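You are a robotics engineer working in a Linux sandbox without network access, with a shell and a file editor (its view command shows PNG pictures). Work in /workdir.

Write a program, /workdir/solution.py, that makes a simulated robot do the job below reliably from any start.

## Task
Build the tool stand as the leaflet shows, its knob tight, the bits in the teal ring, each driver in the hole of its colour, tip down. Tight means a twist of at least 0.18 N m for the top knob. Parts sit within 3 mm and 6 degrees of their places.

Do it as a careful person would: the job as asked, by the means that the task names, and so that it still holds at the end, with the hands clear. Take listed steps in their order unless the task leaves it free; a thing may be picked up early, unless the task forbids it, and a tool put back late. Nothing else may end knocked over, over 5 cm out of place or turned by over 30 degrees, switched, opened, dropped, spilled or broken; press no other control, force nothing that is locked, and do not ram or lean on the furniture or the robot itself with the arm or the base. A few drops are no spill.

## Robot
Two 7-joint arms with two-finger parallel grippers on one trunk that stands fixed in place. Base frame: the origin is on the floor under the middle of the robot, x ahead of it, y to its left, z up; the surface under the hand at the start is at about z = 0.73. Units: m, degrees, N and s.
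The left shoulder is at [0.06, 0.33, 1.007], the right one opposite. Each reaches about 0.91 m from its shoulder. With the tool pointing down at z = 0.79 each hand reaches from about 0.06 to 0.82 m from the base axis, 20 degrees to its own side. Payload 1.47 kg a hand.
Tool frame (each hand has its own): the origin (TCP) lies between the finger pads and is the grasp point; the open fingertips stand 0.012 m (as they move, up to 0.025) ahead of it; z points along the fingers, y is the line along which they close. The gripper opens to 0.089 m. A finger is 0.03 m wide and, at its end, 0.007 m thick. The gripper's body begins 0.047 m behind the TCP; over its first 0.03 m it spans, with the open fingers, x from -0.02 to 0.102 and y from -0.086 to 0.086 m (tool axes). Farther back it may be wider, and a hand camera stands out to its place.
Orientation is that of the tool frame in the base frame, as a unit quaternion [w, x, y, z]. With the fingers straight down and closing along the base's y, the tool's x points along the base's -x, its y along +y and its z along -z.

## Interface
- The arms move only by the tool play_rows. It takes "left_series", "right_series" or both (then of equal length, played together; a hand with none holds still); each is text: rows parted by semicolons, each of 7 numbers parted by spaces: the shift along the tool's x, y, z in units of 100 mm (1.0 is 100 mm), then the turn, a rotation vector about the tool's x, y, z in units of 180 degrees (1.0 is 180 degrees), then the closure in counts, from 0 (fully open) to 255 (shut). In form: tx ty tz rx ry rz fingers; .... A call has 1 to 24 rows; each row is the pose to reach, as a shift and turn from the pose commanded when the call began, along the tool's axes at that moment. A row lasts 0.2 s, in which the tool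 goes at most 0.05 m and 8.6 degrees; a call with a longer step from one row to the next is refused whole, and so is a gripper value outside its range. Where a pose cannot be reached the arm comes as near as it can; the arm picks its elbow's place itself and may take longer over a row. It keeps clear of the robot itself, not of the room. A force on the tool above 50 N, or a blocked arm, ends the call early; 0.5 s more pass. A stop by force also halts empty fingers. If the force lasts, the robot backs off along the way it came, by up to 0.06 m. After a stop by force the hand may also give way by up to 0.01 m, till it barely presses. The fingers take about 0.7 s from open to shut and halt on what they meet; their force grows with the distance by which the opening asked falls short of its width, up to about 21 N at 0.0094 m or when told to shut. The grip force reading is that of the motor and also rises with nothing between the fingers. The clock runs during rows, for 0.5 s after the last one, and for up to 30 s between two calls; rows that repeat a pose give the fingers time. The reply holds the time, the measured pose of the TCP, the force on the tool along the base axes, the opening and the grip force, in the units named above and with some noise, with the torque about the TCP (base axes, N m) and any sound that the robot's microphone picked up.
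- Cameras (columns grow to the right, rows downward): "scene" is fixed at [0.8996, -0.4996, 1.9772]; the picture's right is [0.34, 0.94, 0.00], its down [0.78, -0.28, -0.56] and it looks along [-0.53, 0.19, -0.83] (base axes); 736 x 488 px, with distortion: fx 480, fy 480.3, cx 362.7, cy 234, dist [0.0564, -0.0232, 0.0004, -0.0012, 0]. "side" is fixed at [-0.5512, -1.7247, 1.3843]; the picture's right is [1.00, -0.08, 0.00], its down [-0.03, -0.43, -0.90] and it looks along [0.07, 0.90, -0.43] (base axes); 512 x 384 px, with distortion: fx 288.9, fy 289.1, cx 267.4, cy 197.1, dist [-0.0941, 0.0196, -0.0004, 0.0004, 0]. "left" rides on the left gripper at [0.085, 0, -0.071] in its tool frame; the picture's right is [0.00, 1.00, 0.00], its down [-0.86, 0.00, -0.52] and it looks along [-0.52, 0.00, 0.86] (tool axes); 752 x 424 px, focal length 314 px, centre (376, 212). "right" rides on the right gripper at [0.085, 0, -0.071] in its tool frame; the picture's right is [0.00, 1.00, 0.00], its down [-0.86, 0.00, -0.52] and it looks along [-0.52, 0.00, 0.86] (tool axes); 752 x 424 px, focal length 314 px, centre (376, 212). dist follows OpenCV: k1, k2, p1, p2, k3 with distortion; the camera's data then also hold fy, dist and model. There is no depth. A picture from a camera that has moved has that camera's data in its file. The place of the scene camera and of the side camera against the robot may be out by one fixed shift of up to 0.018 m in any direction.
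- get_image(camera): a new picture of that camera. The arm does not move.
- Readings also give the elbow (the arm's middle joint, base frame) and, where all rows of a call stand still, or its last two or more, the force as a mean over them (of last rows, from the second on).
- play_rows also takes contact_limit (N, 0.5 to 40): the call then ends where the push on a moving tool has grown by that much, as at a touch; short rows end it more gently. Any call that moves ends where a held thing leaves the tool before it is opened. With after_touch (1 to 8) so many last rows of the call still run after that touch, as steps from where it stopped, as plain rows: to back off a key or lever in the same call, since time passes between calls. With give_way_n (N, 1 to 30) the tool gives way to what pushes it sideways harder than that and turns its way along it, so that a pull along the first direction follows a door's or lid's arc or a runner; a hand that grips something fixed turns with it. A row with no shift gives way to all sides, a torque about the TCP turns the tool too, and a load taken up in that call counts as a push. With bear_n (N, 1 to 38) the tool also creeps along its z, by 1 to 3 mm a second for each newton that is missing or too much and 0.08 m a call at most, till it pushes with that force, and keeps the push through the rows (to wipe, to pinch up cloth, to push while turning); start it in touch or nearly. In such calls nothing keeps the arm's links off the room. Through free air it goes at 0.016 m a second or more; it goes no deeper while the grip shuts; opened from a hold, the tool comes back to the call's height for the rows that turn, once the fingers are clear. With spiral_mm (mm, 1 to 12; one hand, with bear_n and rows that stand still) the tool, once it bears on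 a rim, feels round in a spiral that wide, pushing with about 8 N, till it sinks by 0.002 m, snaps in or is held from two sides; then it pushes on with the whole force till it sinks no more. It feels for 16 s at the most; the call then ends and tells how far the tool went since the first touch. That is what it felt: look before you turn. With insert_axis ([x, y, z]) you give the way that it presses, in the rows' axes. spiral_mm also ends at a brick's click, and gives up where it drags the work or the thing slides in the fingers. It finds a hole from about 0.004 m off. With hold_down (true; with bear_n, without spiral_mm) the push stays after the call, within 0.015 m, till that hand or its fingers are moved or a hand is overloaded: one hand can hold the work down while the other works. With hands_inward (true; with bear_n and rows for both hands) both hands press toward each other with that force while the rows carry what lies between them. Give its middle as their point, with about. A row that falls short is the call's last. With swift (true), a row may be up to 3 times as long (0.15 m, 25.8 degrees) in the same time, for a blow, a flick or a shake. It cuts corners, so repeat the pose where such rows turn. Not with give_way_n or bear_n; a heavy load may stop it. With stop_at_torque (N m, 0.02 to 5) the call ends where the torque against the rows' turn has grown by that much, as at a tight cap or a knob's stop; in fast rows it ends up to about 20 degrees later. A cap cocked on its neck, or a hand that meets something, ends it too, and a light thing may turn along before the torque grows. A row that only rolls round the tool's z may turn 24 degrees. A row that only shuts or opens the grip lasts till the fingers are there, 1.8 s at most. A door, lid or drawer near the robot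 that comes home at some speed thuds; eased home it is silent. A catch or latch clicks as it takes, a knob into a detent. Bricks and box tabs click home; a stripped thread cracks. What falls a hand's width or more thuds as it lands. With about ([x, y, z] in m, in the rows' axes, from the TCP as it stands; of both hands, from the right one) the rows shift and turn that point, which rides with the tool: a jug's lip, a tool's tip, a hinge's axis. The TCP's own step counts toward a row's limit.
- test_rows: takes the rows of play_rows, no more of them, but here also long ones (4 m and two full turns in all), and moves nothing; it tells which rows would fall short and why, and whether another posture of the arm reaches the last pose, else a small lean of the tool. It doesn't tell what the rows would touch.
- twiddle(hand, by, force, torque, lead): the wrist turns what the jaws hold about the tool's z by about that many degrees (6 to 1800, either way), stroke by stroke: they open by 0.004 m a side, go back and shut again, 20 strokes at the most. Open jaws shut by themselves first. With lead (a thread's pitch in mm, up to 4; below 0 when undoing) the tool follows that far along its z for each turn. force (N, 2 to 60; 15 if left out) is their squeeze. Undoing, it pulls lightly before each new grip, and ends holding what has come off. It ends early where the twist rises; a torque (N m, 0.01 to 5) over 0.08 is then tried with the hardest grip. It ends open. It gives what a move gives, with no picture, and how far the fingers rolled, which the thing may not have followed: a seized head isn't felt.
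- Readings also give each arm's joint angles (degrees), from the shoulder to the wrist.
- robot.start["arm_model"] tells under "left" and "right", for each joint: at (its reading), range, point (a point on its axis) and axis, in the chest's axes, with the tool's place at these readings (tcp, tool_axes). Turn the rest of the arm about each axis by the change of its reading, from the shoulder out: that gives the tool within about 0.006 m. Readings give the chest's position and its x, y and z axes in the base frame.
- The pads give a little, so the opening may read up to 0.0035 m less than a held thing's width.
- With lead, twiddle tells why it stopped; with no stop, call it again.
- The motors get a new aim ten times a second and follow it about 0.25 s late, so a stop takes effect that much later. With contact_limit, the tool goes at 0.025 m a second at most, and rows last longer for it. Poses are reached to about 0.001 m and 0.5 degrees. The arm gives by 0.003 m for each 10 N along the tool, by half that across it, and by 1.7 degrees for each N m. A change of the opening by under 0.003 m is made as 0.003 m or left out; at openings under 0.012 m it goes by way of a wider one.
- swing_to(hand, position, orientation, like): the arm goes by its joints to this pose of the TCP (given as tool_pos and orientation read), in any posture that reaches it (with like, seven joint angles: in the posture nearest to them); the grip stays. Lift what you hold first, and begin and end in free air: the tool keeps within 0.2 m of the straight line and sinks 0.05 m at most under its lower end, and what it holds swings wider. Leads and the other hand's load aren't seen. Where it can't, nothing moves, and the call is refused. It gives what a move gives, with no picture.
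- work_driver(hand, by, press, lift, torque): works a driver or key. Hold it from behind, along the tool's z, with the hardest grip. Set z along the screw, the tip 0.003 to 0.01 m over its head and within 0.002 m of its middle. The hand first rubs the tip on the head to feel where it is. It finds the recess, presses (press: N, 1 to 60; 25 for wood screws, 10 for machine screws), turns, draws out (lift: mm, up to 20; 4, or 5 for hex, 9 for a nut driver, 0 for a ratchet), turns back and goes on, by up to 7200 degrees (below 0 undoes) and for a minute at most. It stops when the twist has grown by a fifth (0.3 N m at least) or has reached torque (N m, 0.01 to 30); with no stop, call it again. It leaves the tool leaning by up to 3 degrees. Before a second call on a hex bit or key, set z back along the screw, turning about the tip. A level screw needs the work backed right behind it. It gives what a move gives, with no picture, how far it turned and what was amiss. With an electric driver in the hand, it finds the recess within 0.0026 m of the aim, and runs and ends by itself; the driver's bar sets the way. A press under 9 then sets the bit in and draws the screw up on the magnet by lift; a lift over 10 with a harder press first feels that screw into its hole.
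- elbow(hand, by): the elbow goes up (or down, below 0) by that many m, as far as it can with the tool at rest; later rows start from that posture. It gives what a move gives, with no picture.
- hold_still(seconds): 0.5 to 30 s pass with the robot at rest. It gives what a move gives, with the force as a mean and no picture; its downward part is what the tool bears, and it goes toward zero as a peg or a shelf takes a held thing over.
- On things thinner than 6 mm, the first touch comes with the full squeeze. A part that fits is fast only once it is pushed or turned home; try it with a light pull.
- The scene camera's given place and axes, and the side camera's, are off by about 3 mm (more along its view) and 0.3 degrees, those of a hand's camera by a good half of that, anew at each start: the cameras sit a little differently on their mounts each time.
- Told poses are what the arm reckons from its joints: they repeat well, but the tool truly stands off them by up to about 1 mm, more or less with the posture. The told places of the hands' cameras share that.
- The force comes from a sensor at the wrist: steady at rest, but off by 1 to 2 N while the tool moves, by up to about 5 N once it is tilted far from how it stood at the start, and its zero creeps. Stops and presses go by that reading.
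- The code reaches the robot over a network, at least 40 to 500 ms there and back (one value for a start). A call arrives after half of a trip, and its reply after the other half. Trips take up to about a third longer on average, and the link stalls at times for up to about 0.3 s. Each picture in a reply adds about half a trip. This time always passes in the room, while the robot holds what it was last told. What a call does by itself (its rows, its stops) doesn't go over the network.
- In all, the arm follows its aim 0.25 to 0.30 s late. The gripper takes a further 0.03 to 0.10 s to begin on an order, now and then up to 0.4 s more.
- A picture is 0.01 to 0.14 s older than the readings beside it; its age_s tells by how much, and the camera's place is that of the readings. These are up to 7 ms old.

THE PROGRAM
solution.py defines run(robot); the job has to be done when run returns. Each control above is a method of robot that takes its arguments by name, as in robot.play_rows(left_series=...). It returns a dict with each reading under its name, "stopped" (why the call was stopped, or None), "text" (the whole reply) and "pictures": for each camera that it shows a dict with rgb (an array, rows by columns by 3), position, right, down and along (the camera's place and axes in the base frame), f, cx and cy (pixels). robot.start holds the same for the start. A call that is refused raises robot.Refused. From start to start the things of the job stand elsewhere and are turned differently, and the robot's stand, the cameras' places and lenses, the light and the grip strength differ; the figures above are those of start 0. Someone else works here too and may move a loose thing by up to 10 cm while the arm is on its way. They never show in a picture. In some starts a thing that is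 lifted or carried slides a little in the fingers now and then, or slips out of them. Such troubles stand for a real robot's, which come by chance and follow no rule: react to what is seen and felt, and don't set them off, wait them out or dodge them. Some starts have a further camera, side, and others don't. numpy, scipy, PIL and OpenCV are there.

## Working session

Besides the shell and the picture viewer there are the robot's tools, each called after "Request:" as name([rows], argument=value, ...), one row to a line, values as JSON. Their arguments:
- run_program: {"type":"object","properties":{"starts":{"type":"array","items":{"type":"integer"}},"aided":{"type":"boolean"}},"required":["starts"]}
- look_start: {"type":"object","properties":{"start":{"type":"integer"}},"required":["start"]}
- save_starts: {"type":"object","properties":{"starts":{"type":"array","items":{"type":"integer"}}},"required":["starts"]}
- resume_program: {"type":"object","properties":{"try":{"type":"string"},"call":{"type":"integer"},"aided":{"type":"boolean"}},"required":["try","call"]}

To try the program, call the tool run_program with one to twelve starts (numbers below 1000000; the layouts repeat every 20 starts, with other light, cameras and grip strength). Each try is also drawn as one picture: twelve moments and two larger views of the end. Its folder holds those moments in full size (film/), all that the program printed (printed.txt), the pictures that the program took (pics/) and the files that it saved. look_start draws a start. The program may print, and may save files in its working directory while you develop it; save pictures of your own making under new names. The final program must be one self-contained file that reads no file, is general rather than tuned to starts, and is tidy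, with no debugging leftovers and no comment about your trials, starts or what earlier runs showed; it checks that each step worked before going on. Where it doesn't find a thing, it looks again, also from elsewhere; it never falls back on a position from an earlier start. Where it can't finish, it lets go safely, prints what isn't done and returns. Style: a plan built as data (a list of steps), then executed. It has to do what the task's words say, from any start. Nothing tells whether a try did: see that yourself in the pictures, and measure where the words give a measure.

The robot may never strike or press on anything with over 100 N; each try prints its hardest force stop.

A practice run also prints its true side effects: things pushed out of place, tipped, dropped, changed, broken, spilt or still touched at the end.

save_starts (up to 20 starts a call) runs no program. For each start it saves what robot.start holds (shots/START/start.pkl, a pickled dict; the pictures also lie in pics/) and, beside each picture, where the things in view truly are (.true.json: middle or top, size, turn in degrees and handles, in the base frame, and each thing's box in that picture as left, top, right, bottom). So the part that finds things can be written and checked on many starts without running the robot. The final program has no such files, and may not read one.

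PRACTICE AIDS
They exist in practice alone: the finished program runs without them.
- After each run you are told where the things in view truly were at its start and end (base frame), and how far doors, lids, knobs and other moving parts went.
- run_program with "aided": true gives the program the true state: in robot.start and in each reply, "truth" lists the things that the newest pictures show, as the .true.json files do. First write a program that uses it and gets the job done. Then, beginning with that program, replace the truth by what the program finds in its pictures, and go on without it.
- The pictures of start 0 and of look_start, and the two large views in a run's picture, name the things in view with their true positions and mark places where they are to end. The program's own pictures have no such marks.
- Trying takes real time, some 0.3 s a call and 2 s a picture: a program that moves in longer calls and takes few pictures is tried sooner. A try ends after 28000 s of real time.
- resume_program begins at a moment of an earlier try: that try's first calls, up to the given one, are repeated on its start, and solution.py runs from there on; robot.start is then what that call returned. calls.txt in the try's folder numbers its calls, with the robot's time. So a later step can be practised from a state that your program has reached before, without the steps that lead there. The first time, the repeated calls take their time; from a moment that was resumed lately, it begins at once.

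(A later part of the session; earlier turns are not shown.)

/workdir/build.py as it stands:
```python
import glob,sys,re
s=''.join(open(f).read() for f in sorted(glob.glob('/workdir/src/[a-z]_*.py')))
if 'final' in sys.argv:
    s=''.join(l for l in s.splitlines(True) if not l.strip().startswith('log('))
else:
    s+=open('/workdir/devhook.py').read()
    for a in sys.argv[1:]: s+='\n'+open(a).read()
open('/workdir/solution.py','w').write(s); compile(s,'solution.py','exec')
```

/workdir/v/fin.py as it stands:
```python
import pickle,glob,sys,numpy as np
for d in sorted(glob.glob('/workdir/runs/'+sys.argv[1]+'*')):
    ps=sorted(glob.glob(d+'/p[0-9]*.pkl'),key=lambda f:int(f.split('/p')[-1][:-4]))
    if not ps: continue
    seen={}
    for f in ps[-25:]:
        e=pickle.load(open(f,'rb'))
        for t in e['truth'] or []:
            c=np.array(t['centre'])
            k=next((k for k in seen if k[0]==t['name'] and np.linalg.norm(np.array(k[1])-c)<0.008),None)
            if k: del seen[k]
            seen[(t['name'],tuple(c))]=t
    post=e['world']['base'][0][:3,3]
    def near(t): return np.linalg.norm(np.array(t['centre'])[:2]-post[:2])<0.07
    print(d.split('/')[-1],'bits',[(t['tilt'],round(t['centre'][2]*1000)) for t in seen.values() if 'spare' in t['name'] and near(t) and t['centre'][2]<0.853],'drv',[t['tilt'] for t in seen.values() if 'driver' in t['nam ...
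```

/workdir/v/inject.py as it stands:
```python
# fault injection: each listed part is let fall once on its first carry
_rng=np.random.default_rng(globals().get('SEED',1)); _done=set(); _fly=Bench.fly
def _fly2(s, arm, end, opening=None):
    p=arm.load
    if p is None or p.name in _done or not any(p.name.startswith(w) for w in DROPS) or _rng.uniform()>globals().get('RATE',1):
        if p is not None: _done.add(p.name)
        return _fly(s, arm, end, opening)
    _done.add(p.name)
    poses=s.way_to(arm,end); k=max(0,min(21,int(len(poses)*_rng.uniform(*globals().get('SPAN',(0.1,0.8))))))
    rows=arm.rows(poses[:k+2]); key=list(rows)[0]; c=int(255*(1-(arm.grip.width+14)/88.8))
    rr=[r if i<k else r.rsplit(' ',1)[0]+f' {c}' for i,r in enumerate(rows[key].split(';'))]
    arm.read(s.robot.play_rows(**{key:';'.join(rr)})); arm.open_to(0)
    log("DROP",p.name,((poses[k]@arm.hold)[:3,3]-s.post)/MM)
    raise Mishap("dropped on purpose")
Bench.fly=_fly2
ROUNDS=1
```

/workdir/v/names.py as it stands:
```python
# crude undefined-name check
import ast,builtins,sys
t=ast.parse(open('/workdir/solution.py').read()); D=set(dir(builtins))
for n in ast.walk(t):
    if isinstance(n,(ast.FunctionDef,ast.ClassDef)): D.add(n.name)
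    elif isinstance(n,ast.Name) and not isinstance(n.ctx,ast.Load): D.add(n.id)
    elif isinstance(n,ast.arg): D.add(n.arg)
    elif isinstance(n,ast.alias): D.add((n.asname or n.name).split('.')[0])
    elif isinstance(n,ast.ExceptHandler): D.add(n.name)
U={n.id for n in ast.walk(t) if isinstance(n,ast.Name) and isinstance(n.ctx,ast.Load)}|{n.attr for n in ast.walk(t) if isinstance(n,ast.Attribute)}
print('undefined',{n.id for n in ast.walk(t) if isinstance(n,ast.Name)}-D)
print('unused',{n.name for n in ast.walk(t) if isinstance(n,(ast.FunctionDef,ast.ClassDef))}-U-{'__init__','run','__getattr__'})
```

View /workdir/v/end.png

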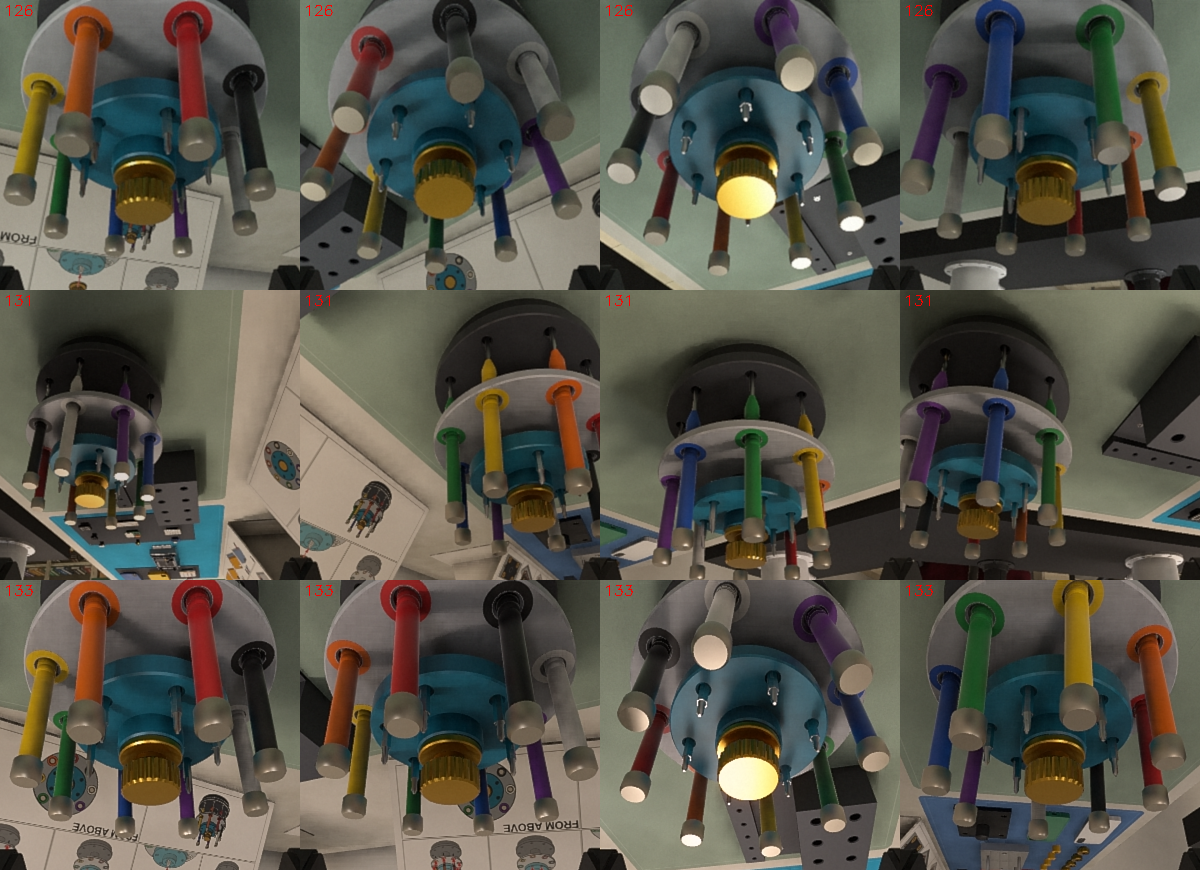

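```bash
cd /workdir && cat > v/x.py <<'EOF'
import time as _t; DROPS=("bit",); SPAN=(-0.1,0.9); RATE=0.5; SEED=int(_t.time()*1000)%100000
PLAN=PLAN[:16]
EOF
python3 build.py v/x.py v/inject.py && python3 v/names.py
```

```text
undefined {'STATE'}
unused set()
```

Request:
run_program(starts=[84,85,87,88,96,98], aided=true)

```text
start 84: the program ran to its end; ended at 1088 s after 455 calls; force stops 0; side effects: none; picture: runs/043_start84/film.png
truly, at the start (base frame, m): well disc middle [0.364, 0.019, 0.744], turned 27.0 degrees; spacer tube middle [0.572, 0.093, 0.745], turned 133.0 degrees; colour disc middle [0.5, 0.207, 0.741], turned -94.0 degrees; bit ring middle [0.372, -0.145, 0.741], turned -68.0 degrees; precision driver middle [0.614, -0.227, 0.795], turned -90.0 degrees; precision driver middle [0.576, -0.263, 0.795], turned -90.0 degrees; precision driver middle [0.614, -0.299, 0.795], turned -90.0 degrees; precision driver middle [0.576, -0.191, 0.795], turned -90.0 degrees; precision driver middle [0.576, -0.299, 0.795], turned -90.0 degrees; precision driver middle [0.614, -0.263, 0.795], turned -90.0 degrees; precision driver middle [0.576, -0.227, 0.795], turned -90.0 degrees; precision driver middle [0.614, -0.191, 0.795], turned -90.0 degrees; spare bit middle [0.498, -0.182, 0.748], turned -90.0 degrees; spare bit middle [0.498, -0.207, 0.748], turned -90.0 degrees; spare bit middle [0.498, -0.232, 0.748], turned -90.0 degrees; spare bit middle [0.498, -0.257, 0.748], turned -90.0 degrees
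truly, at the end (base frame, m): well disc middle [0.535, -0.039, 0.762], turned -92.0 degrees; spacer tube middle [0.535, -0.038, 0.791], turned 14.0 degrees; colour disc middle [0.535, -0.038, 0.817], turned -91.0 degrees; bit ring middle [0.535, -0.038, 0.839], turned -91.0 degrees; precision driver middle [0.614, -0.227, 0.795], turned -90.0 degrees; precision driver middle [0.576, -0.263, 0.795], turned -90.0 degrees; precision driver middle [0.614, -0.299, 0.795], turned -90.0 degrees; precision driver middle [0.576, -0.191, 0.795], turned -90.0 degrees; precision driver middle [0.576, -0.299, 0.795], turned -90.0 degrees; precision driver middle [0.614, -0.263, 0.795], turned -90.0 degrees; precision driver middle [0.576, -0.227, 0.795], turned -90.0 degrees; precision driver middle [0.614, -0.191, 0.795], turned -90.0 degrees; spare bit middle [0.519, -0.065, 0.846], turned -73.0 degrees; top knob middle [0.534, -0.038, 0.861], turned 18.0 degrees; loudspeaker middle [0.39, -0.395, 0.743], turned -90.0 degrees; large camera middle [0.39, -0.455, 0.744], turned -90.0 degrees
put the spacer tube on the post: the fingers missed the spacer tube
put bit 1 in the teal ring: dropped on purpose

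start 85: the program ran to its end; ended at 1185 s after 500 calls; force stops 0; side effects: none; picture: runs/043_start85/film.png
truly, at the start (base frame, m): well disc middle [0.432, 0.067, 0.744], turned 93.0 degrees; spacer tube middle [0.35, -0.192, 0.745], turned -44.0 degrees; colour disc middle [0.598, 0.105, 0.741], turned 89.0 degrees; bit ring middle [0.4, -0.36, 0.741], turned -37.0 degrees; precision driver middle [0.614, -0.277, 0.795], turned -90.0 degrees; precision driver middle [0.576, -0.313, 0.795], turned -90.0 degrees; precision driver middle [0.614, -0.349, 0.795], turned -90.0 degrees; precision driver middle [0.576, -0.241, 0.795], turned -90.0 degrees; precision driver middle [0.576, -0.349, 0.795], turned -90.0 degrees; precision driver middle [0.614, -0.313, 0.795], turned -90.0 degrees; precision driver middle [0.576, -0.277, 0.795], turned -90.0 degrees; precision driver middle [0.614, -0.241, 0.795], turned -90.0 degrees; spare bit middle [0.498, -0.232, 0.748], turned -90.0 degrees; spare bit middle [0.498, -0.257, 0.748], turned -90.0 degrees; spare bit middle [0.498, -0.282, 0.748], turned -90.0 degrees; spare bit middle [0.498, -0.307, 0.748], turned -90.0 degrees
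truly, at the end (base frame, m): well disc middle [0.54, -0.09, 0.762], turned -89.0 degrees; spacer tube middle [0.54, -0.089, 0.791], turned -134.0 degrees; colour disc middle [0.54, -0.09, 0.817], turned -90.0 degrees; bit ring middle [0.54, -0.09, 0.839], turned -90.0 degrees; precision driver middle [0.614, -0.277, 0.795], turned -90.0 degrees; precision driver middle [0.576, -0.313, 0.795], turned -90.0 degrees; precision driver middle [0.614, -0.349, 0.795], turned -90.0 degrees; precision driver middle [0.576, -0.241, 0.795], turned -90.0 degrees; precision driver middle [0.576, -0.349, 0.795], turned -90.0 degrees; precision driver middle [0.614, -0.313, 0.795], turned -90.0 degrees; precision driver middle [0.576, -0.277, 0.795], turned -90.0 degrees; precision driver middle [0.614, -0.241, 0.795], turned -90.0 degrees; spare bit middle [0.571, -0.089, 0.846], turned 160.0 degrees; spare bit middle [0.525, -0.063, 0.846], turned -70.0 degrees; spare bit middle [0.556, -0.117, 0.846], turned -41.0 degrees; spare bit middle [0.51, -0.089, 0.846], turned -10.0 degrees
put the teal ring on the post: the teal ring is turned another way than it seemed
put bit 6 in the teal ring: dropped on purpose
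put bit 3 in the teal ring: dropped on purpose
put bit 1 in the teal ring: dropped on purpose

start 87: the program ran to its end; ended at 1882 s after 841 calls; force stops 0; side effects: none; picture: runs/043_start87/film.png
truly, at the start (base frame, m): well disc middle [0.493, 0.115, 0.744], turned -174.0 degrees; spacer tube middle [0.497, 0.265, 0.745], turned 112.0 degrees; colour disc middle [0.679, 0.131, 0.741], turned 177.0 degrees; bit ring middle [0.456, -0.207, 0.741], turned -36.0 degrees; precision driver middle [0.664, -0.227, 0.795], turned -90.0 degrees; precision driver middle [0.626, -0.263, 0.795], turned -90.0 degrees; precision driver middle [0.664, -0.299, 0.795], turned -90.0 degrees; precision driver middle [0.626, -0.191, 0.795], turned -90.0 degrees; precision driver middle [0.626, -0.299, 0.795], turned -90.0 degrees; precision driver middle [0.664, -0.263, 0.795], turned -90.0 degrees; precision driver middle [0.626, -0.227, 0.795], turned -90.0 degrees; precision driver middle [0.664, -0.191, 0.795], turned -90.0 degrees; spare bit middle [0.548, -0.182, 0.748], turned -90.0 degrees; spare bit middle [0.548, -0.207, 0.748], turned -90.0 degrees; spare bit middle [0.548, -0.232, 0.748], turned -90.0 degrees; spare bit middle [0.548, -0.257, 0.748], turned -90.0 degrees
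truly, at the end (base frame, m): well disc middle [0.589, -0.041, 0.762], turned -91.0 degrees; spacer tube middle [0.589, -0.041, 0.791], turned 155.0 degrees; colour disc middle [0.589, -0.041, 0.817], turned -91.0 degrees; bit ring middle [0.59, -0.041, 0.839], turned -91.0 degrees; precision driver middle [0.664, -0.227, 0.795], turned -90.0 degrees; precision driver middle [0.626, -0.263, 0.795], turned -90.0 degrees; precision driver middle [0.664, -0.299, 0.795], turned -90.0 degrees; precision driver middle [0.626, -0.191, 0.795], turned -90.0 degrees; precision driver middle [0.626, -0.299, 0.795], turned -90.0 degrees; precision driver middle [0.664, -0.263, 0.795], turned -90.0 degrees; precision driver middle [0.626, -0.227, 0.795], turned -90.0 degrees; precision driver middle [0.664, -0.191, 0.795], turned -90.0 degrees; spare bit middle [0.601, -0.266, 0.736], turned -14.0 degrees; spare bit middle [0.559, -0.04, 0.846], turned -175.0 degrees; top knob middle [0.589, -0.041, 0.861], turned -46.0 degrees; loudspeaker middle [0.44, -0.395, 0.743], turned -90.0 degrees
put bit 6 in the teal ring: dropped on purpose
put bit 5 in the teal ring: dropped on purpose
put bit 5 in the teal ring: the fingers missed the bit 5
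put bit 4 in the teal ring: dropped on purpose
put bit 3 in the teal ring: dropped on purpose
put bit 3 in the teal ring: there is no room to grip the bit 3
put bit 3 in the teal ring: there is no room to grip the bit 3
put bit 3 in the teal ring: there is no room to grip the bit 3
put bit 3 in the teal ring: there is no room to grip the bit 3
put bit 3 in the teal ring: there is no room to grip the bit 3
put bit 2 in the teal ring: the right arm stopped on its way: stopped in row 7 (right hand): the held thing left the tool; the commanded pose is now the measured one
not done: put bit 3 in the teal ring

start 88: the program ran to its end; ended at 1986 s after 737 calls; force stops 0; side effects: none; picture: runs/043_start88/film.png
truly, at the start (base frame, m): well disc middle [0.401, 0.169, 0.744], turned -24.0 degrees; spacer tube middle [0.425, -0.028, 0.745], turned 98.0 degrees; colour disc middle [0.585, 0.251, 0.741], turned 78.0 degrees; bit ring middle [0.681, -0.322, 0.741], turned -19.0 degrees; precision driver middle [0.614, -0.177, 0.795], turned -90.0 degrees; precision driver middle [0.576, -0.213, 0.795], turned -90.0 degrees; precision driver middle [0.614, -0.249, 0.795], turned -90.0 degrees; precision driver middle [0.576, -0.141, 0.795], turned -90.0 degrees; precision driver middle [0.576, -0.249, 0.795], turned -90.0 degrees; precision driver middle [0.614, -0.213, 0.795], turned -90.0 degrees; precision driver middle [0.576, -0.177, 0.795], turned -90.0 degrees; precision driver middle [0.614, -0.141, 0.795], turned -90.0 degrees; spare bit middle [0.498, -0.132, 0.748], turned -90.0 degrees; spare bit middle [0.498, -0.157, 0.748], turned -90.0 degrees; spare bit middle [0.498, -0.182, 0.748], turned -90.0 degrees; spare bit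 middle [0.498, -0.207, 0.748], turned -90.0 degrees
truly, at the end (base frame, m): well disc middle [0.54, 0.01, 0.762], turned -90.0 degrees; spacer tube middle [0.54, 0.011, 0.791], turned -158.0 degrees; colour disc middle [0.54, 0.01, 0.817], turned -90.0 degrees; bit ring middle [0.54, 0.01, 0.839], turned -90.0 degrees; precision driver middle [0.614, -0.177, 0.795], turned -90.0 degrees; precision driver middle [0.576, -0.213, 0.795], turned -90.0 degrees; precision driver middle [0.614, -0.249, 0.795], turned -90.0 degrees; precision driver middle [0.576, -0.141, 0.795], turned -90.0 degrees; precision driver middle [0.576, -0.249, 0.795], turned -90.0 degrees; precision driver middle [0.614, -0.213, 0.795], turned -90.0 degrees; precision driver middle [0.576, -0.177, 0.795], turned -90.0 degrees; precision driver middle [0.614, -0.141, 0.795], turned -90.0 degrees; spare bit middle [0.555, 0.037, 0.846], turned 162.0 degrees; spare bit middle [0.571, 0.01, 0.846], turned 82.0 degrees; top knob middle [0.54, 0.01, 0.861], turned 91.0 degrees; large camera middle [0.39, -0.405, 0.744], turned -90.0 degrees
screw the knob tight: the knob did not come tight on its seat
put bit 6 in the teal ring: dropped on purpose
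put bit 6 in the teal ring: the fingers missed the bit 6
put bit 5 in the teal ring: dropped on purpose
put bit 5 in the teal ring: the fingers missed the bit 5
put bit 5 in the teal ring: the fingers missed the bit 5
put bit 5 in the teal ring: the fingers missed the bit 5

start 96: the program ran to its end; ended at 1824 s after 836 calls; force stops 0; side effects: none; picture: runs/043_start96/film.png
truly, at the start (base frame, m): well disc middle [0.448, 0.07, 0.744], turned 25.0 degrees; spacer tube middle [0.485, -0.253, 0.745], turned -19.0 degrees; colour disc middle [0.631, 0.115, 0.741], turned -94.0 degrees; bit ring middle [0.466, -0.093, 0.741], turned 86.0 degrees; precision driver middle [0.664, -0.277, 0.795], turned -90.0 degrees; precision driver middle [0.626, -0.313, 0.795], turned -90.0 degrees; precision driver middle [0.664, -0.349, 0.795], turned -90.0 degrees; precision driver middle [0.626, -0.241, 0.795], turned -90.0 degrees; precision driver middle [0.626, -0.349, 0.795], turned -90.0 degrees; precision driver middle [0.664, -0.313, 0.795], turned -90.0 degrees; precision driver middle [0.626, -0.277, 0.795], turned -90.0 degrees; precision driver middle [0.664, -0.241, 0.795], turned -90.0 degrees; spare bit middle [0.548, -0.233, 0.748], turned -90.0 degrees; spare bit middle [0.548, -0.258, 0.748], turned -90.0 degrees; spare bit middle [0.548, -0.283, 0.748], turned -90.0 degrees; spare bit middle [0.548, -0.308, 0.748], turned -90.0 degrees
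truly, at the end (base frame, m): well disc middle [0.587, -0.085, 0.762], turned -91.0 degrees; spacer tube middle [0.586, -0.085, 0.791], turned -69.0 degrees; colour disc middle [0.586, -0.085, 0.817], turned -90.0 degrees; bit ring middle [0.586, -0.086, 0.839], turned -91.0 degrees; precision driver middle [0.664, -0.277, 0.795], turned -90.0 degrees; precision driver middle [0.626, -0.313, 0.795], turned -90.0 degrees; precision driver middle [0.664, -0.349, 0.795], turned -90.0 degrees; precision driver middle [0.626, -0.241, 0.795], turned -90.0 degrees; precision driver middle [0.626, -0.349, 0.795], turned -90.0 degrees; precision driver middle [0.664, -0.313, 0.795], turned -90.0 degrees; precision driver middle [0.626, -0.277, 0.795], turned -90.0 degrees; precision driver middle [0.664, -0.241, 0.795], turned -90.0 degrees; spare bit middle [0.602, -0.06, 0.846], turned -78.0 degrees; spare bit middle [0.617, -0.086, 0.846], turned 74.0 degrees; spare bit middle [0.571, -0.059, 0.846], turned -59.0 degrees; top knob middle [0.587, -0.086, 0.861], turned -85.0 degrees
put bit 6 in the teal ring: dropped on purpose
put bit 5 in the teal ring: dropped on purpose
put bit 4 in the teal ring: dropped on purpose
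put bit 4 in the teal ring: the fingers missed the bit 4
put bit 3 in the teal ring: dropped on purpose
put bit 3 in the teal ring: the bit 3 slipped out of the fingers
put bit 2 in the teal ring: dropped on purpose

start 98: the program ran to its end; ended at 1300 s after 497 calls; force stops 0; side effects: none; picture: runs/043_start98/film.png
truly, at the start (base frame, m): spacer tube middle [0.341, -0.004, 0.745], turned 6.0 degrees; colour disc middle [0.49, 0.199, 0.741], turned 9.0 degrees; bit ring middle [0.249, -0.246, 0.741], turned -169.0 degrees; precision driver middle [0.514, -0.177, 0.795], turned -90.0 degrees; precision driver middle [0.476, -0.213, 0.795], turned -90.0 degrees; precision driver middle [0.514, -0.249, 0.795], turned -90.0 degrees; precision driver middle [0.476, -0.141, 0.795], turned -90.0 degrees; precision driver middle [0.476, -0.249, 0.795], turned -90.0 degrees; precision driver middle [0.514, -0.213, 0.795], turned -90.0 degrees; precision driver middle [0.476, -0.177, 0.795], turned -90.0 degrees; precision driver middle [0.514, -0.141, 0.795], turned -90.0 degrees; spare bit middle [0.398, -0.132, 0.748], turned -90.0 degrees; spare bit middle [0.398, -0.157, 0.748], turned -90.0 degrees; spare bit middle [0.398, -0.182, 0.748], turned -90.0 degrees; spare bit middle [0.398, -0.207, 0.748], turned -90.0 degrees; spare bit middle [0.398, -0.232, 0.748], turned -90.0 degrees
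truly, at the end (base frame, m): well disc middle [0.44, 0.01, 0.762], turned -89.0 degrees; spacer tube middle [0.44, 0.01, 0.791], turned 76.0 degrees; colour disc middle [0.44, 0.01, 0.817], turned -89.0 degrees; bit ring middle [0.44, 0.01, 0.839], turned -90.0 degrees; precision driver middle [0.514, -0.177, 0.795], turned -90.0 degrees; precision driver middle [0.476, -0.213, 0.795], turned -90.0 degrees; precision driver middle [0.514, -0.249, 0.795], turned -90.0 degrees; precision driver middle [0.476, -0.141, 0.795], turned -90.0 degrees; precision driver middle [0.476, -0.249, 0.795], turned -90.0 degrees; precision driver middle [0.514, -0.213, 0.795], turned -90.0 degrees; precision driver middle [0.476, -0.177, 0.795], turned -90.0 degrees; precision driver middle [0.514, -0.141, 0.795], turned -90.0 degrees; spare bit middle [0.456, 0.037, 0.846], turned -140.0 degrees; spare bit middle [0.471, 0.01, 0.846], turned 2.0 degrees; spare bit middle [0.425, 0.037, 0.846], turned -79.0 degrees; spare bit middle [0.456, -0.016, 0.846], turned 100.0 degrees
put the teal ring on the post: the right arm stopped on its way: stopped in row 7 (right hand): the held thing left the tool; the commanded pose is now the measured one
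put bit 5 in the teal ring: dropped on purpose
put bit 1 in the teal ring: the right arm stopped on its way: stopped in row 1 (right hand): the held thing left the tool; the commanded pose is now the measured one
```

```bash
cd /workdir && python3 v/fin.py 043; sed -n '/== screw/,/PRINT/p' runs/043_start88/log.txt | cut -c1-210 | head -50
```

```text
043_start84 bits [(0, 846), (0, 846), (0, 846), (0, 846), (0, 846)] drv []
043_start85 bits [(90, 814), (0, 846), (0, 846), (0, 846), (0, 846), (0, 846), (0, 846)] drv []
043_start87 bits [(0, 846), (0, 846), (0, 846), (0, 846), (0, 846)] drv []
043_start88 bits [(90, 841), (0, 846), (0, 846), (0, 846), (0, 846), (0, 846)] drv []
043_start96 bits [(0, 846), (0, 846), (0, 846), (0, 846), (0, 846), (0, 846)] drv []
043_start98 bits [(0, 846), (0, 846), (0, 846), (0, 846)] drv []
== screw the knob tight
   state s107
option 1.6 True right 340 Grip(width=26, height=np.float64(6.5), tilt=0, offset=0, depth=0, cost=0.0, roll=0, lean=0, spare=0) [ 0.  0. 20.]
   #111 t206 play15 r [0.3549, -0.1161, 0.8053] o0.0436 F[-0.1, 0.3, -0.1] J[26, -2, 10, 150, 1, 32, -125] 
   #112 pic right 
  fit ['knob'] [ 0.6 -0.3 -0.1  0.   0.   0. ] 0.81 99
   #113 t210 play13 r [0.3559, -0.1159, 0.7617] o0.0436 F[-0.4, 0.1, 0.3] J[26, 6, 9, 151, -3, 24, -122] 
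   #114 t211 play2 r [0.3561, -0.1158, 0.7617] o0.0268 F[-0.2, 0.3, 0.3] J[26, 6, 9, 151, -3, 24, -122] 
gripped 0.0268 [-0.2  0.3  0.3]
back out [0. 0. 4.]
   #115 t212 play3 r [0.3563, -0.1163, 0.7816] o0.0268 F[0.1, 0.0, -0.7] J[26, 2, 10, 150, -1, 28, -123] 
   #116 pic right 
  fit [''] [-1.  -0.   1.1 -0.   0.5 -0. ] 0.75 75
   #118 t215 play11 r [0.5385, 0.0108, 0.9028] o0.0268 F[0.0, 0.1, -0.8] J[27, 26, 10, 94, -6, 60, -121] 
   #119 pic right 
  fit [''] [ 0. -0.  0.  0.  0.  0.] 0.77 75
  fit ['base'] [ 0.8  0.3 -0.2 -0.  -0.   0. ] 0.79 543
   #120 t219 play21 r [0.5409, 0.0098, 0.8887] o0.0268 F[0.6, 0.1, 0.5] J[29, 27, 7, 95, -5, 58, -122] stopped in row 12 (right hand): CONTACT
lower True [ 1.19 -0.72  5.97] [0.6 0.1 0.5] [-0.11 -0.05 -0.02]
   #121 pic right 
  fit [''] [-0.   0.  -0.3  0.   0.9 -0. ] 0.71 75
   #122 t270 twid1 r [0.5393, 0.0105, 0.8847] o0.0403 F[0.0, 0.0, 0.0] J[39, 27, -3, 95, 0, 58, 56]  fingers rolled: 900.0 strokes: 6
twist None
   #123 t331 twid1 r [0.5398, 0.0105, 0.8809] o0.0403 F[-0.5, -0.1, 0.1] J[41, 27, -6, 95, 1, 57, 56]  fingers rolled: 900.0 strokes: 7
twist None
   #124 t357 twid1 r [0.54, 0.0098, 0.8802] o0.0403 F[-0.1, -0.3, -0.2] J[50, 29, -17, 94, 7, 59, 111] the twist at the wrist rose to the torque asked for fingers rolled: 261.0 strokes: 4
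twist the twist at the wrist rose to the torque asked for
   #125 pic right 
  fit [''] [ 2.7 -0.  -4.5  0.  -4.2 -0. ] 0.79 97
   #126 t359 play2 r [0.54, 0.0098, 0.8802] o0.0265 F[0.8, 0.5, -0.2] J[50, 29, -17, 94, 7, 59, 111] 
   #127 t361 play11 r [0.54, 0.0098, 0.8802] o0.0265 F[-0.1, 0.2, -0.2] J[50, 29, -17, 94, 7, 59, 111] stopped in row 8 (right hand): CONTACT
   #128 t362 play1 r [0.54, 0.0098, 0.8802] o0.0265 F[0.4, 0.4, -0.3] J[50, 29, -17, 94, 7, 59, 111] 
   #129 t414 twid1 r [0.5395, 0.0107, 0.8836] o0.0396 F[-0.4, -0.3, -0.2] J[21, 29, 19, 94, -13, 60, -57]  fingers rolled: -720.0 strokes: 5
twist None
   #130 t415 play2 r [0.5395, 0.0107, 0.8836] o0.0265 F[-0.2, -0.2, 0.1] J[21, 29, 19, 94, -13, 60, -57] 
   #131 t417 play11 r [0.5395, 0.0107, 0.8836] o0.0265 F[-0.5, -0.4, -0.5] J[21, 29, 19, 94, -13, 60, -57] stopped in row 5 (right hand): CONTACT
   #132 t418 play1 r [0.5395, 0.0107, 0.8836] o0.0265 F[-0.5, -0.5, -0.2] J[21, 29, 19, 94, -13, 60, -57] 
   #133 t481 twid1 r [0.5396, 0.0111, 0.8865] o0.0396 F[-0.4, -0.2, -0.1] J[19, 28, 21, 94, -15, 60, -56]  fingers rolled: -720.0 strokes: 6
twist None
   #134 t483 play2 r [0.5396, 0.0111, 0.8866] o0.0265 F[-0.3, -0.1, 0.1] J[19, 28, 21, 94, -15, 60, -56] 
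   #135 t484 play11 r [0.5396, 0.0111, 0.8866] o0.0265 F[-0.6, -0.6, -0.2] J[19, 28, 21, 94, -15, 60, -56] stopped in row 5 (right hand): CONTACT
   #136 t485 play1 r [0.5396, 0.0111, 0.8866] o0.0265 F[-0.7, -0.3, -0.1] J[19, 28, 21, 94, -15, 60, -56] 
   #137 t534 twid1 r [0.539, 0.0102, 0.8931] o0.0265 F[-0.5, -0.3, -0.9] J[2, 33, 43, 94, -27, 63, -169] it has come off its thread and is still held fingers rolled: -660.0 strokes: 5
twist it has come off its thread and is still held
   #138 t535 play2 r [0.539, 0.0101, 0.893] o0.0265 F[-0.7, -0.5, -1.0] J[2, 33, 43, 94, -27, 63, -169] 
   #139 t538 play11 r [0.5388, 0.0102, 0.8978] o0.0265 F[-0.5, -0.4, -1.0] J[2, 33, 43, 94, -27, 64, -169] 
   #140 t539 play2 r [0.5387, 0.0106, 0.9037] o0.0265 F[-0.2, -0.4, -0.8] J[2, 32, 43, 93, -26, 64, -169] 
   #141 pic right 
  fit [''] [-3.2 -0.   3.8 -0.  -1.2  0. ] 0.68 59
   #143 t542 play9 r [0.376, -0.05, 0.778] o0.0265 F[-0.5, -0.3, -0.7] J[-2, 17, 42, 136, -16, 35, -128] 
```

```bash
cd /workdir && ls && ls v && cat build.py && wc -l src/*.py && cat src/h_plan.py
```

```text
ML3.npy
build.py
cal1.py
cal2.py
dev.py
devhook.py
fl.sh
lg.sh
lib0.py
mont.py
o1
o2
pics
runs
shots
sm.sh
solution.py
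src
start0
t1.py
t_cal.py
t_cal2.py
t_det.py
tools.py
v
x1.py
x2.py
x3.py
a.png
b.png
bits.py
bits2.py
bl.sh
c10.py
c11.py
c7_1.txt
c8.py
c9.py
collect.py
cover.py
cover2.py
cover3.py
cover4.py
cover5.py
cover6.py
cover7.py
drop.py
ds.py
e0.txt
e1.txt
e11.py
e4
e4_0.txt
e4_1.txt
ed.py
end.png
end0.png
end1.png
end2.png
end3.png
endm.py
endm2.py
ev0.pkl
ev1.pkl
ev1.py
ev2.py
ev3.py
ev4.py
ev5.py
ev6.py
f1.py
f2.py
fin.py
final_a.py
final_b.py
final_c.py
g_try.py
held.py
inject.py
k1.py
k2.py
k3.py
k4.py
lf.py
lf2.py
m.png
m1.py
mined.pkl
names.py
o.png
patches.pkl
s1.py
s2.py
s3.py
s4.py
slide.py
slips.py
src_ctx10_a
src_ctx11_a
src_ctx3_a
src_ctx4_a
src_ctx5_a
src_ctx6_a
src_ctx7_a
src_ctx8_a
src_ctx9_a
st1.py
t_cl.py
t_hold.py
t_views.py
tilts.py
tr1.py
tr2.py
tr3.py
tr4.py
x.py
zz.py
import glob,sys,re
s=''.join(open(f).read() for f in sorted(glob.glob('/workdir/src/[a-z]_*.py')))
if 'final' in sys.argv:
    s=''.join(l for l in s.splitlines(True) if not l.strip().startswith('log('))
else:
    s+=open('/workdir/devhook.py').read()
    for a in sys.argv[1:]: s+='\n'+open(a).read()
open('/workdir/solution.py','w').write(s); compile(s,'solution.py','exec')
   236 src/a_geometry.py
   285 src/b_parts.py
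   281 src/c_vision.py
   223 src/d_rods.py
   153 src/e_arm.py
   632 src/f_bench.py
   582 src/g_skills.py
   242 src/h_plan.py
  2634 total


# ---------------------------------------------------------------- the steps

def survey(bench, step):
    if bench.base.pose is None or bench.rack.pose is None:
        find_fixtures(bench)
    find_leaflet(bench)
    find_loose(bench)


def is_in_place(bench, part, seat):
    """Finds the part if it is lost; it may have fallen into its seat."""
    if part.state in ("lost", "stuck"):
        find_again(bench, part)
        if part.is_at(seat.pose(bench)):
            part.pose, part.state = seat.pose(bench), "placed"
    return part.state == "placed"


def stack(bench, step):
    part = bench.parts[step.part]
    if not is_in_place(bench, part, step.seat):
        check_placed(bench, insert(bench, part, step.seat, "placed"), part, step.seat)


def screw_on(bench, step):
    """The knob meets its thread some way above its seat, and is tight only if it has run all the way down."""
    part, seat = bench.parts[step.part], step.seat
    arm, home = bring(bench, part, seat)
    if lower(arm, home, seat.depth) > KNOB_THREAD + 1.3:
        feel_round(arm, 3)
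    check_hold(bench, arm)
    if abs(gap_over(arm, home) - KNOB_THREAD) > 3:
        raise withdraw(bench, arm, home, seat, "did not meet its thread")
    tight = any(gap_over(arm, home) > -5 and twist(bench, arm, 900, KNOB_TORQUE) for _ in range(6))
    check_hold(bench, arm)
    if not tight or gap_over(arm, home) > seat.slack:
        unscrew(bench, arm)
        raise withdraw(bench, arm, home, seat, "did not come tight on its seat")
    let_go(arm, "placed")
    part.pose = seat.pose(bench)
    bench.track_stand([bench.look(arm)])


def read_hole_colours(bench, step):
    disc = bench.parts["colour disc"]
    paint = polar(8.1, np.arange(0, 360, 15))
    rings = [carry(disc.pose, np.c_[paint + hole, np.full(len(paint), 6)] * MM) for hole in DRIVER_HOLES]
    place = disc.pose[:3, 3]
    bench.hole_colours = bench.read_colours([lambda picture, ring=ring: ring for ring in rings],
                                            bench.views_of(place, 0.12, bench.nearest_arms(place)))


def handle_spots(driver, picture):
    """Points of a driver's handle that face the camera."""
    axis = carry(driver.pose, np.outer(np.arange(66, 108, 2), Z) * MM)
    return axis + 4.6 * MM * unit((picture.eye - axis) * (1, 1, 0))


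def read_driver_colours(bench, step):
    drivers = [part for part in bench.parts.values() if part.kind is DRIVER]

    def pictures():
        place = np.mean([driver.pose[:3, 3] for driver in drivers], 0) + 0.08 * Z
        for picture in bench.views_of(place - 0.05 * X, 0.12, bench.nearest_arms(place), (15, 50, 100)):
            bench.track_rack(picture)
            yield picture

    for driver, name in zip(drivers, bench.read_colours([partial(handle_spots, driver) for driver in drivers], pictures())):
        driver.colour = name


def note_bench(bench, step):
    record_bench(bench, step.part)


def part_for(bench, step):
    """A step names its part, or else the hole whose colour the part has."""
    if step.part in bench.parts:
        return bench.parts[step.part]
    return next(part for part in bench.parts.values() if part.colour == bench.hole_colours[step.part])


def fit_bit(bench, step):
    bit = part_for(bench, step)
    if not is_in_place(bench, bit, step.seat):
        insert_bit(bench, bit, step.seat)
    if bit.may_lean:
        true_up(bench, bit)
    return_stand(bench)


def fit_driver(bench, step):
    """A driver is put in the stand only straight from the rack, which sets it true in the fingers."""
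    driver = part_for(bench, step)
    if not is_in_place(bench, driver, step.seat):
        if driver.state != "racked":
            insert(bench, driver, Seat("rack", tuple(driver.slot[:3, 3] / MM), 48, 20), "racked")
        insert(bench, driver, step.seat, "placed")
        if not is_in_place(bench, driver, step.seat):
            raise Mishap(f"the {driver.name} did not go home")
    return_stand(bench)


def look_over(bench, kind):
    """The rods of this kind that were put in the stand, and pictures of them from several sides."""
    rods = [part for part in bench.in_state("placed") if part.kind is kind]
    tops = np.array([carry(rod.pose, 0.7 * kind.height * MM * Z) + 5 * MM * way for rod in rods for way in (X, -X, Y, -Y)])
    views = bench.choose_views(tops, [tops.mean(0)], 4, bench.airspace(), bench.bodies()) if rods else []
    pictures = list(bench.visit(views).values())
    bench.track_stand(pictures)
    log("INSPECT", [picture.number for picture in pictures])
    return rods, pictures


def inspect_bits(bench, step):
    """A bit that is not clearly seen upright in its hole is felt for."""
    bits, pictures = look_over(bench, BIT)
    for bit in bits:
        spotters = [BitSpotter(picture, bench.bodies(bit)) for picture in pictures]
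        found = likeliest_bit(spotters, bits_in_holes([bit.pose], 4))
        log("   ", bit.name, round(found.support))
        if found.support < 2 or bit.may_lean:
            true_up(bench, bit)


def inspect_drivers(bench, step):
    """A driver that is not seen in its hole counts as lost, so that its step is done again."""
    drivers, pictures = look_over(bench, DRIVER)
    for driver in drivers:
        found = likeliest_driver([driver.pose], pictures, bench.bodies(driver), slides=(0, 5))
        log("   ", driver.name, round(found.support), ((carry(found.pose, 61 * MM * Z) - driver.middle) / MM).round(1).tolist())
        if found.support < -1 or not driver.is_at(found.pose):
            driver.state = "lost"


# ---------------------------------------------------------------- the plan

TRIES, ROUNDS = 6, 3


@dataclass(frozen=True, eq=False)
class Step:
    """The steps that follow can go on without one that may wait."""
    text: str
    action: callable
    part: object = None
    seat: Seat = None
    may_wait: bool = False


def on_post(height):
    return Seat("base", (0, 0, BASE_TOP + height), STUD_TOP - BASE_TOP - height)


PLAN = [
    Step("find the parts", survey),
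    Step("put the well disc on the post", stack, "well disc", on_post(0)),
    Step("put the spacer tube on the post", stack, "spacer tube", on_post(28)),
    Step("put the colour disc on the post", stack, "colour disc", on_post(58)),
    Step("read the colours of the holes", read_hole_colours),
    Step("put the teal ring on the post", stack, "teal ring", on_post(80)),
    Step("screw the knob tight", screw_on, "knob", Seat("teal ring", (0, 0, 22), 8)),
    Step("read the colours of the drivers", read_driver_colours),
    Step("note how the bench looks before the bits", note_bench, BIT),
    *[Step(f"put bit {6 - k} in the teal ring", fit_bit, f"bit {6 - k}",
           Seat("teal ring", (*BIT_HOLES[hole], BIT_SEAT), 6), may_wait=True)
      for k, hole in enumerate((1, 0, 2, 5, 3, 4))],
    Step("see that the bits stand in the teal ring", inspect_bits, may_wait=True),
    Step("note how the bench looks before the drivers", note_bench, DRIVER),
    *[Step(f"put the matching driver in hole {hole + 1}", fit_driver, hole,
           Seat("colour disc", (*DRIVER_HOLES[hole], DRIVER_SEAT), 60), may_wait=True)
      for hole in (1, 2, 0, 3, 7, 4, 6, 5)],
    Step("see that the drivers stand in their holes", inspect_drivers, may_wait=True),
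]


def recover(bench):
    """Notes what has left a hand, and takes empty hands up from the work."""
    for arm in bench.arms:
        if arm.load is not None and not arm.still_holds:
            part, arm.load = arm.load, None
            part.pose, part.state = arm.pose @ arm.hold, "lost"
        if arm.load is None and not bench.resting(arm):
            bench.back_out(arm)
            arm.move(raised(arm.pose, 0.04), stride=0.01)


def tidy_up(bench):
    """Puts down what is still held, where no room is found for it on whatever is below, and puts the stand back."""
    for arm in bench.arms:
        try:
            if arm.load is not None:
                put_down(bench, arm)
        except Mishap:
            arm.move(raised(arm.pose, TABLE - arm.pose[2, 3]), stride=4 * MM, contact_limit=4)
            let_go(arm, "lost")
    try:
        return_stand(bench)
    except Mishap as mishap:
        print(mishap)
        recover(bench)


def attempt(bench, step):
    log("==", step.text)
    log(dump(bench))
    for _ in range(TRIES):
        try:
            step.action(bench, step)
            return True
        except (Mishap, ValueError, bench.robot.Refused) as mishap:
            print(f"{step.text}: {mishap}")
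            recover(bench)
    tidy_up(bench)
    return False


def next_step(steps, failures):
    """The first of these steps; if that may wait, the one of its sort that has failed least."""
    alike = itertools.takewhile(lambda step: step.action is steps[0].action, steps)
    return min(alike, key=lambda step: failures[step] * step.may_wait)


def run(robot):
    def undone():
        return [step for step in PLAN if step not in done or step.seat and part_for(bench, step).state != "placed"]

    bench, done, failures = Bench(robot), set(), Counter()
    while steps := [step for step in undone() if failures[step] < ROUNDS or not step.may_wait]:
        step = next_step(steps, failures)
        if failures[step] == ROUNDS:
            break
        if attempt(bench, step):
            done.add(step)
        else:
            failures[step] += 1
    for arm in bench.arms:
        bench.rest(arm)
    for step in undone():
        print("not done:", step.text)
```

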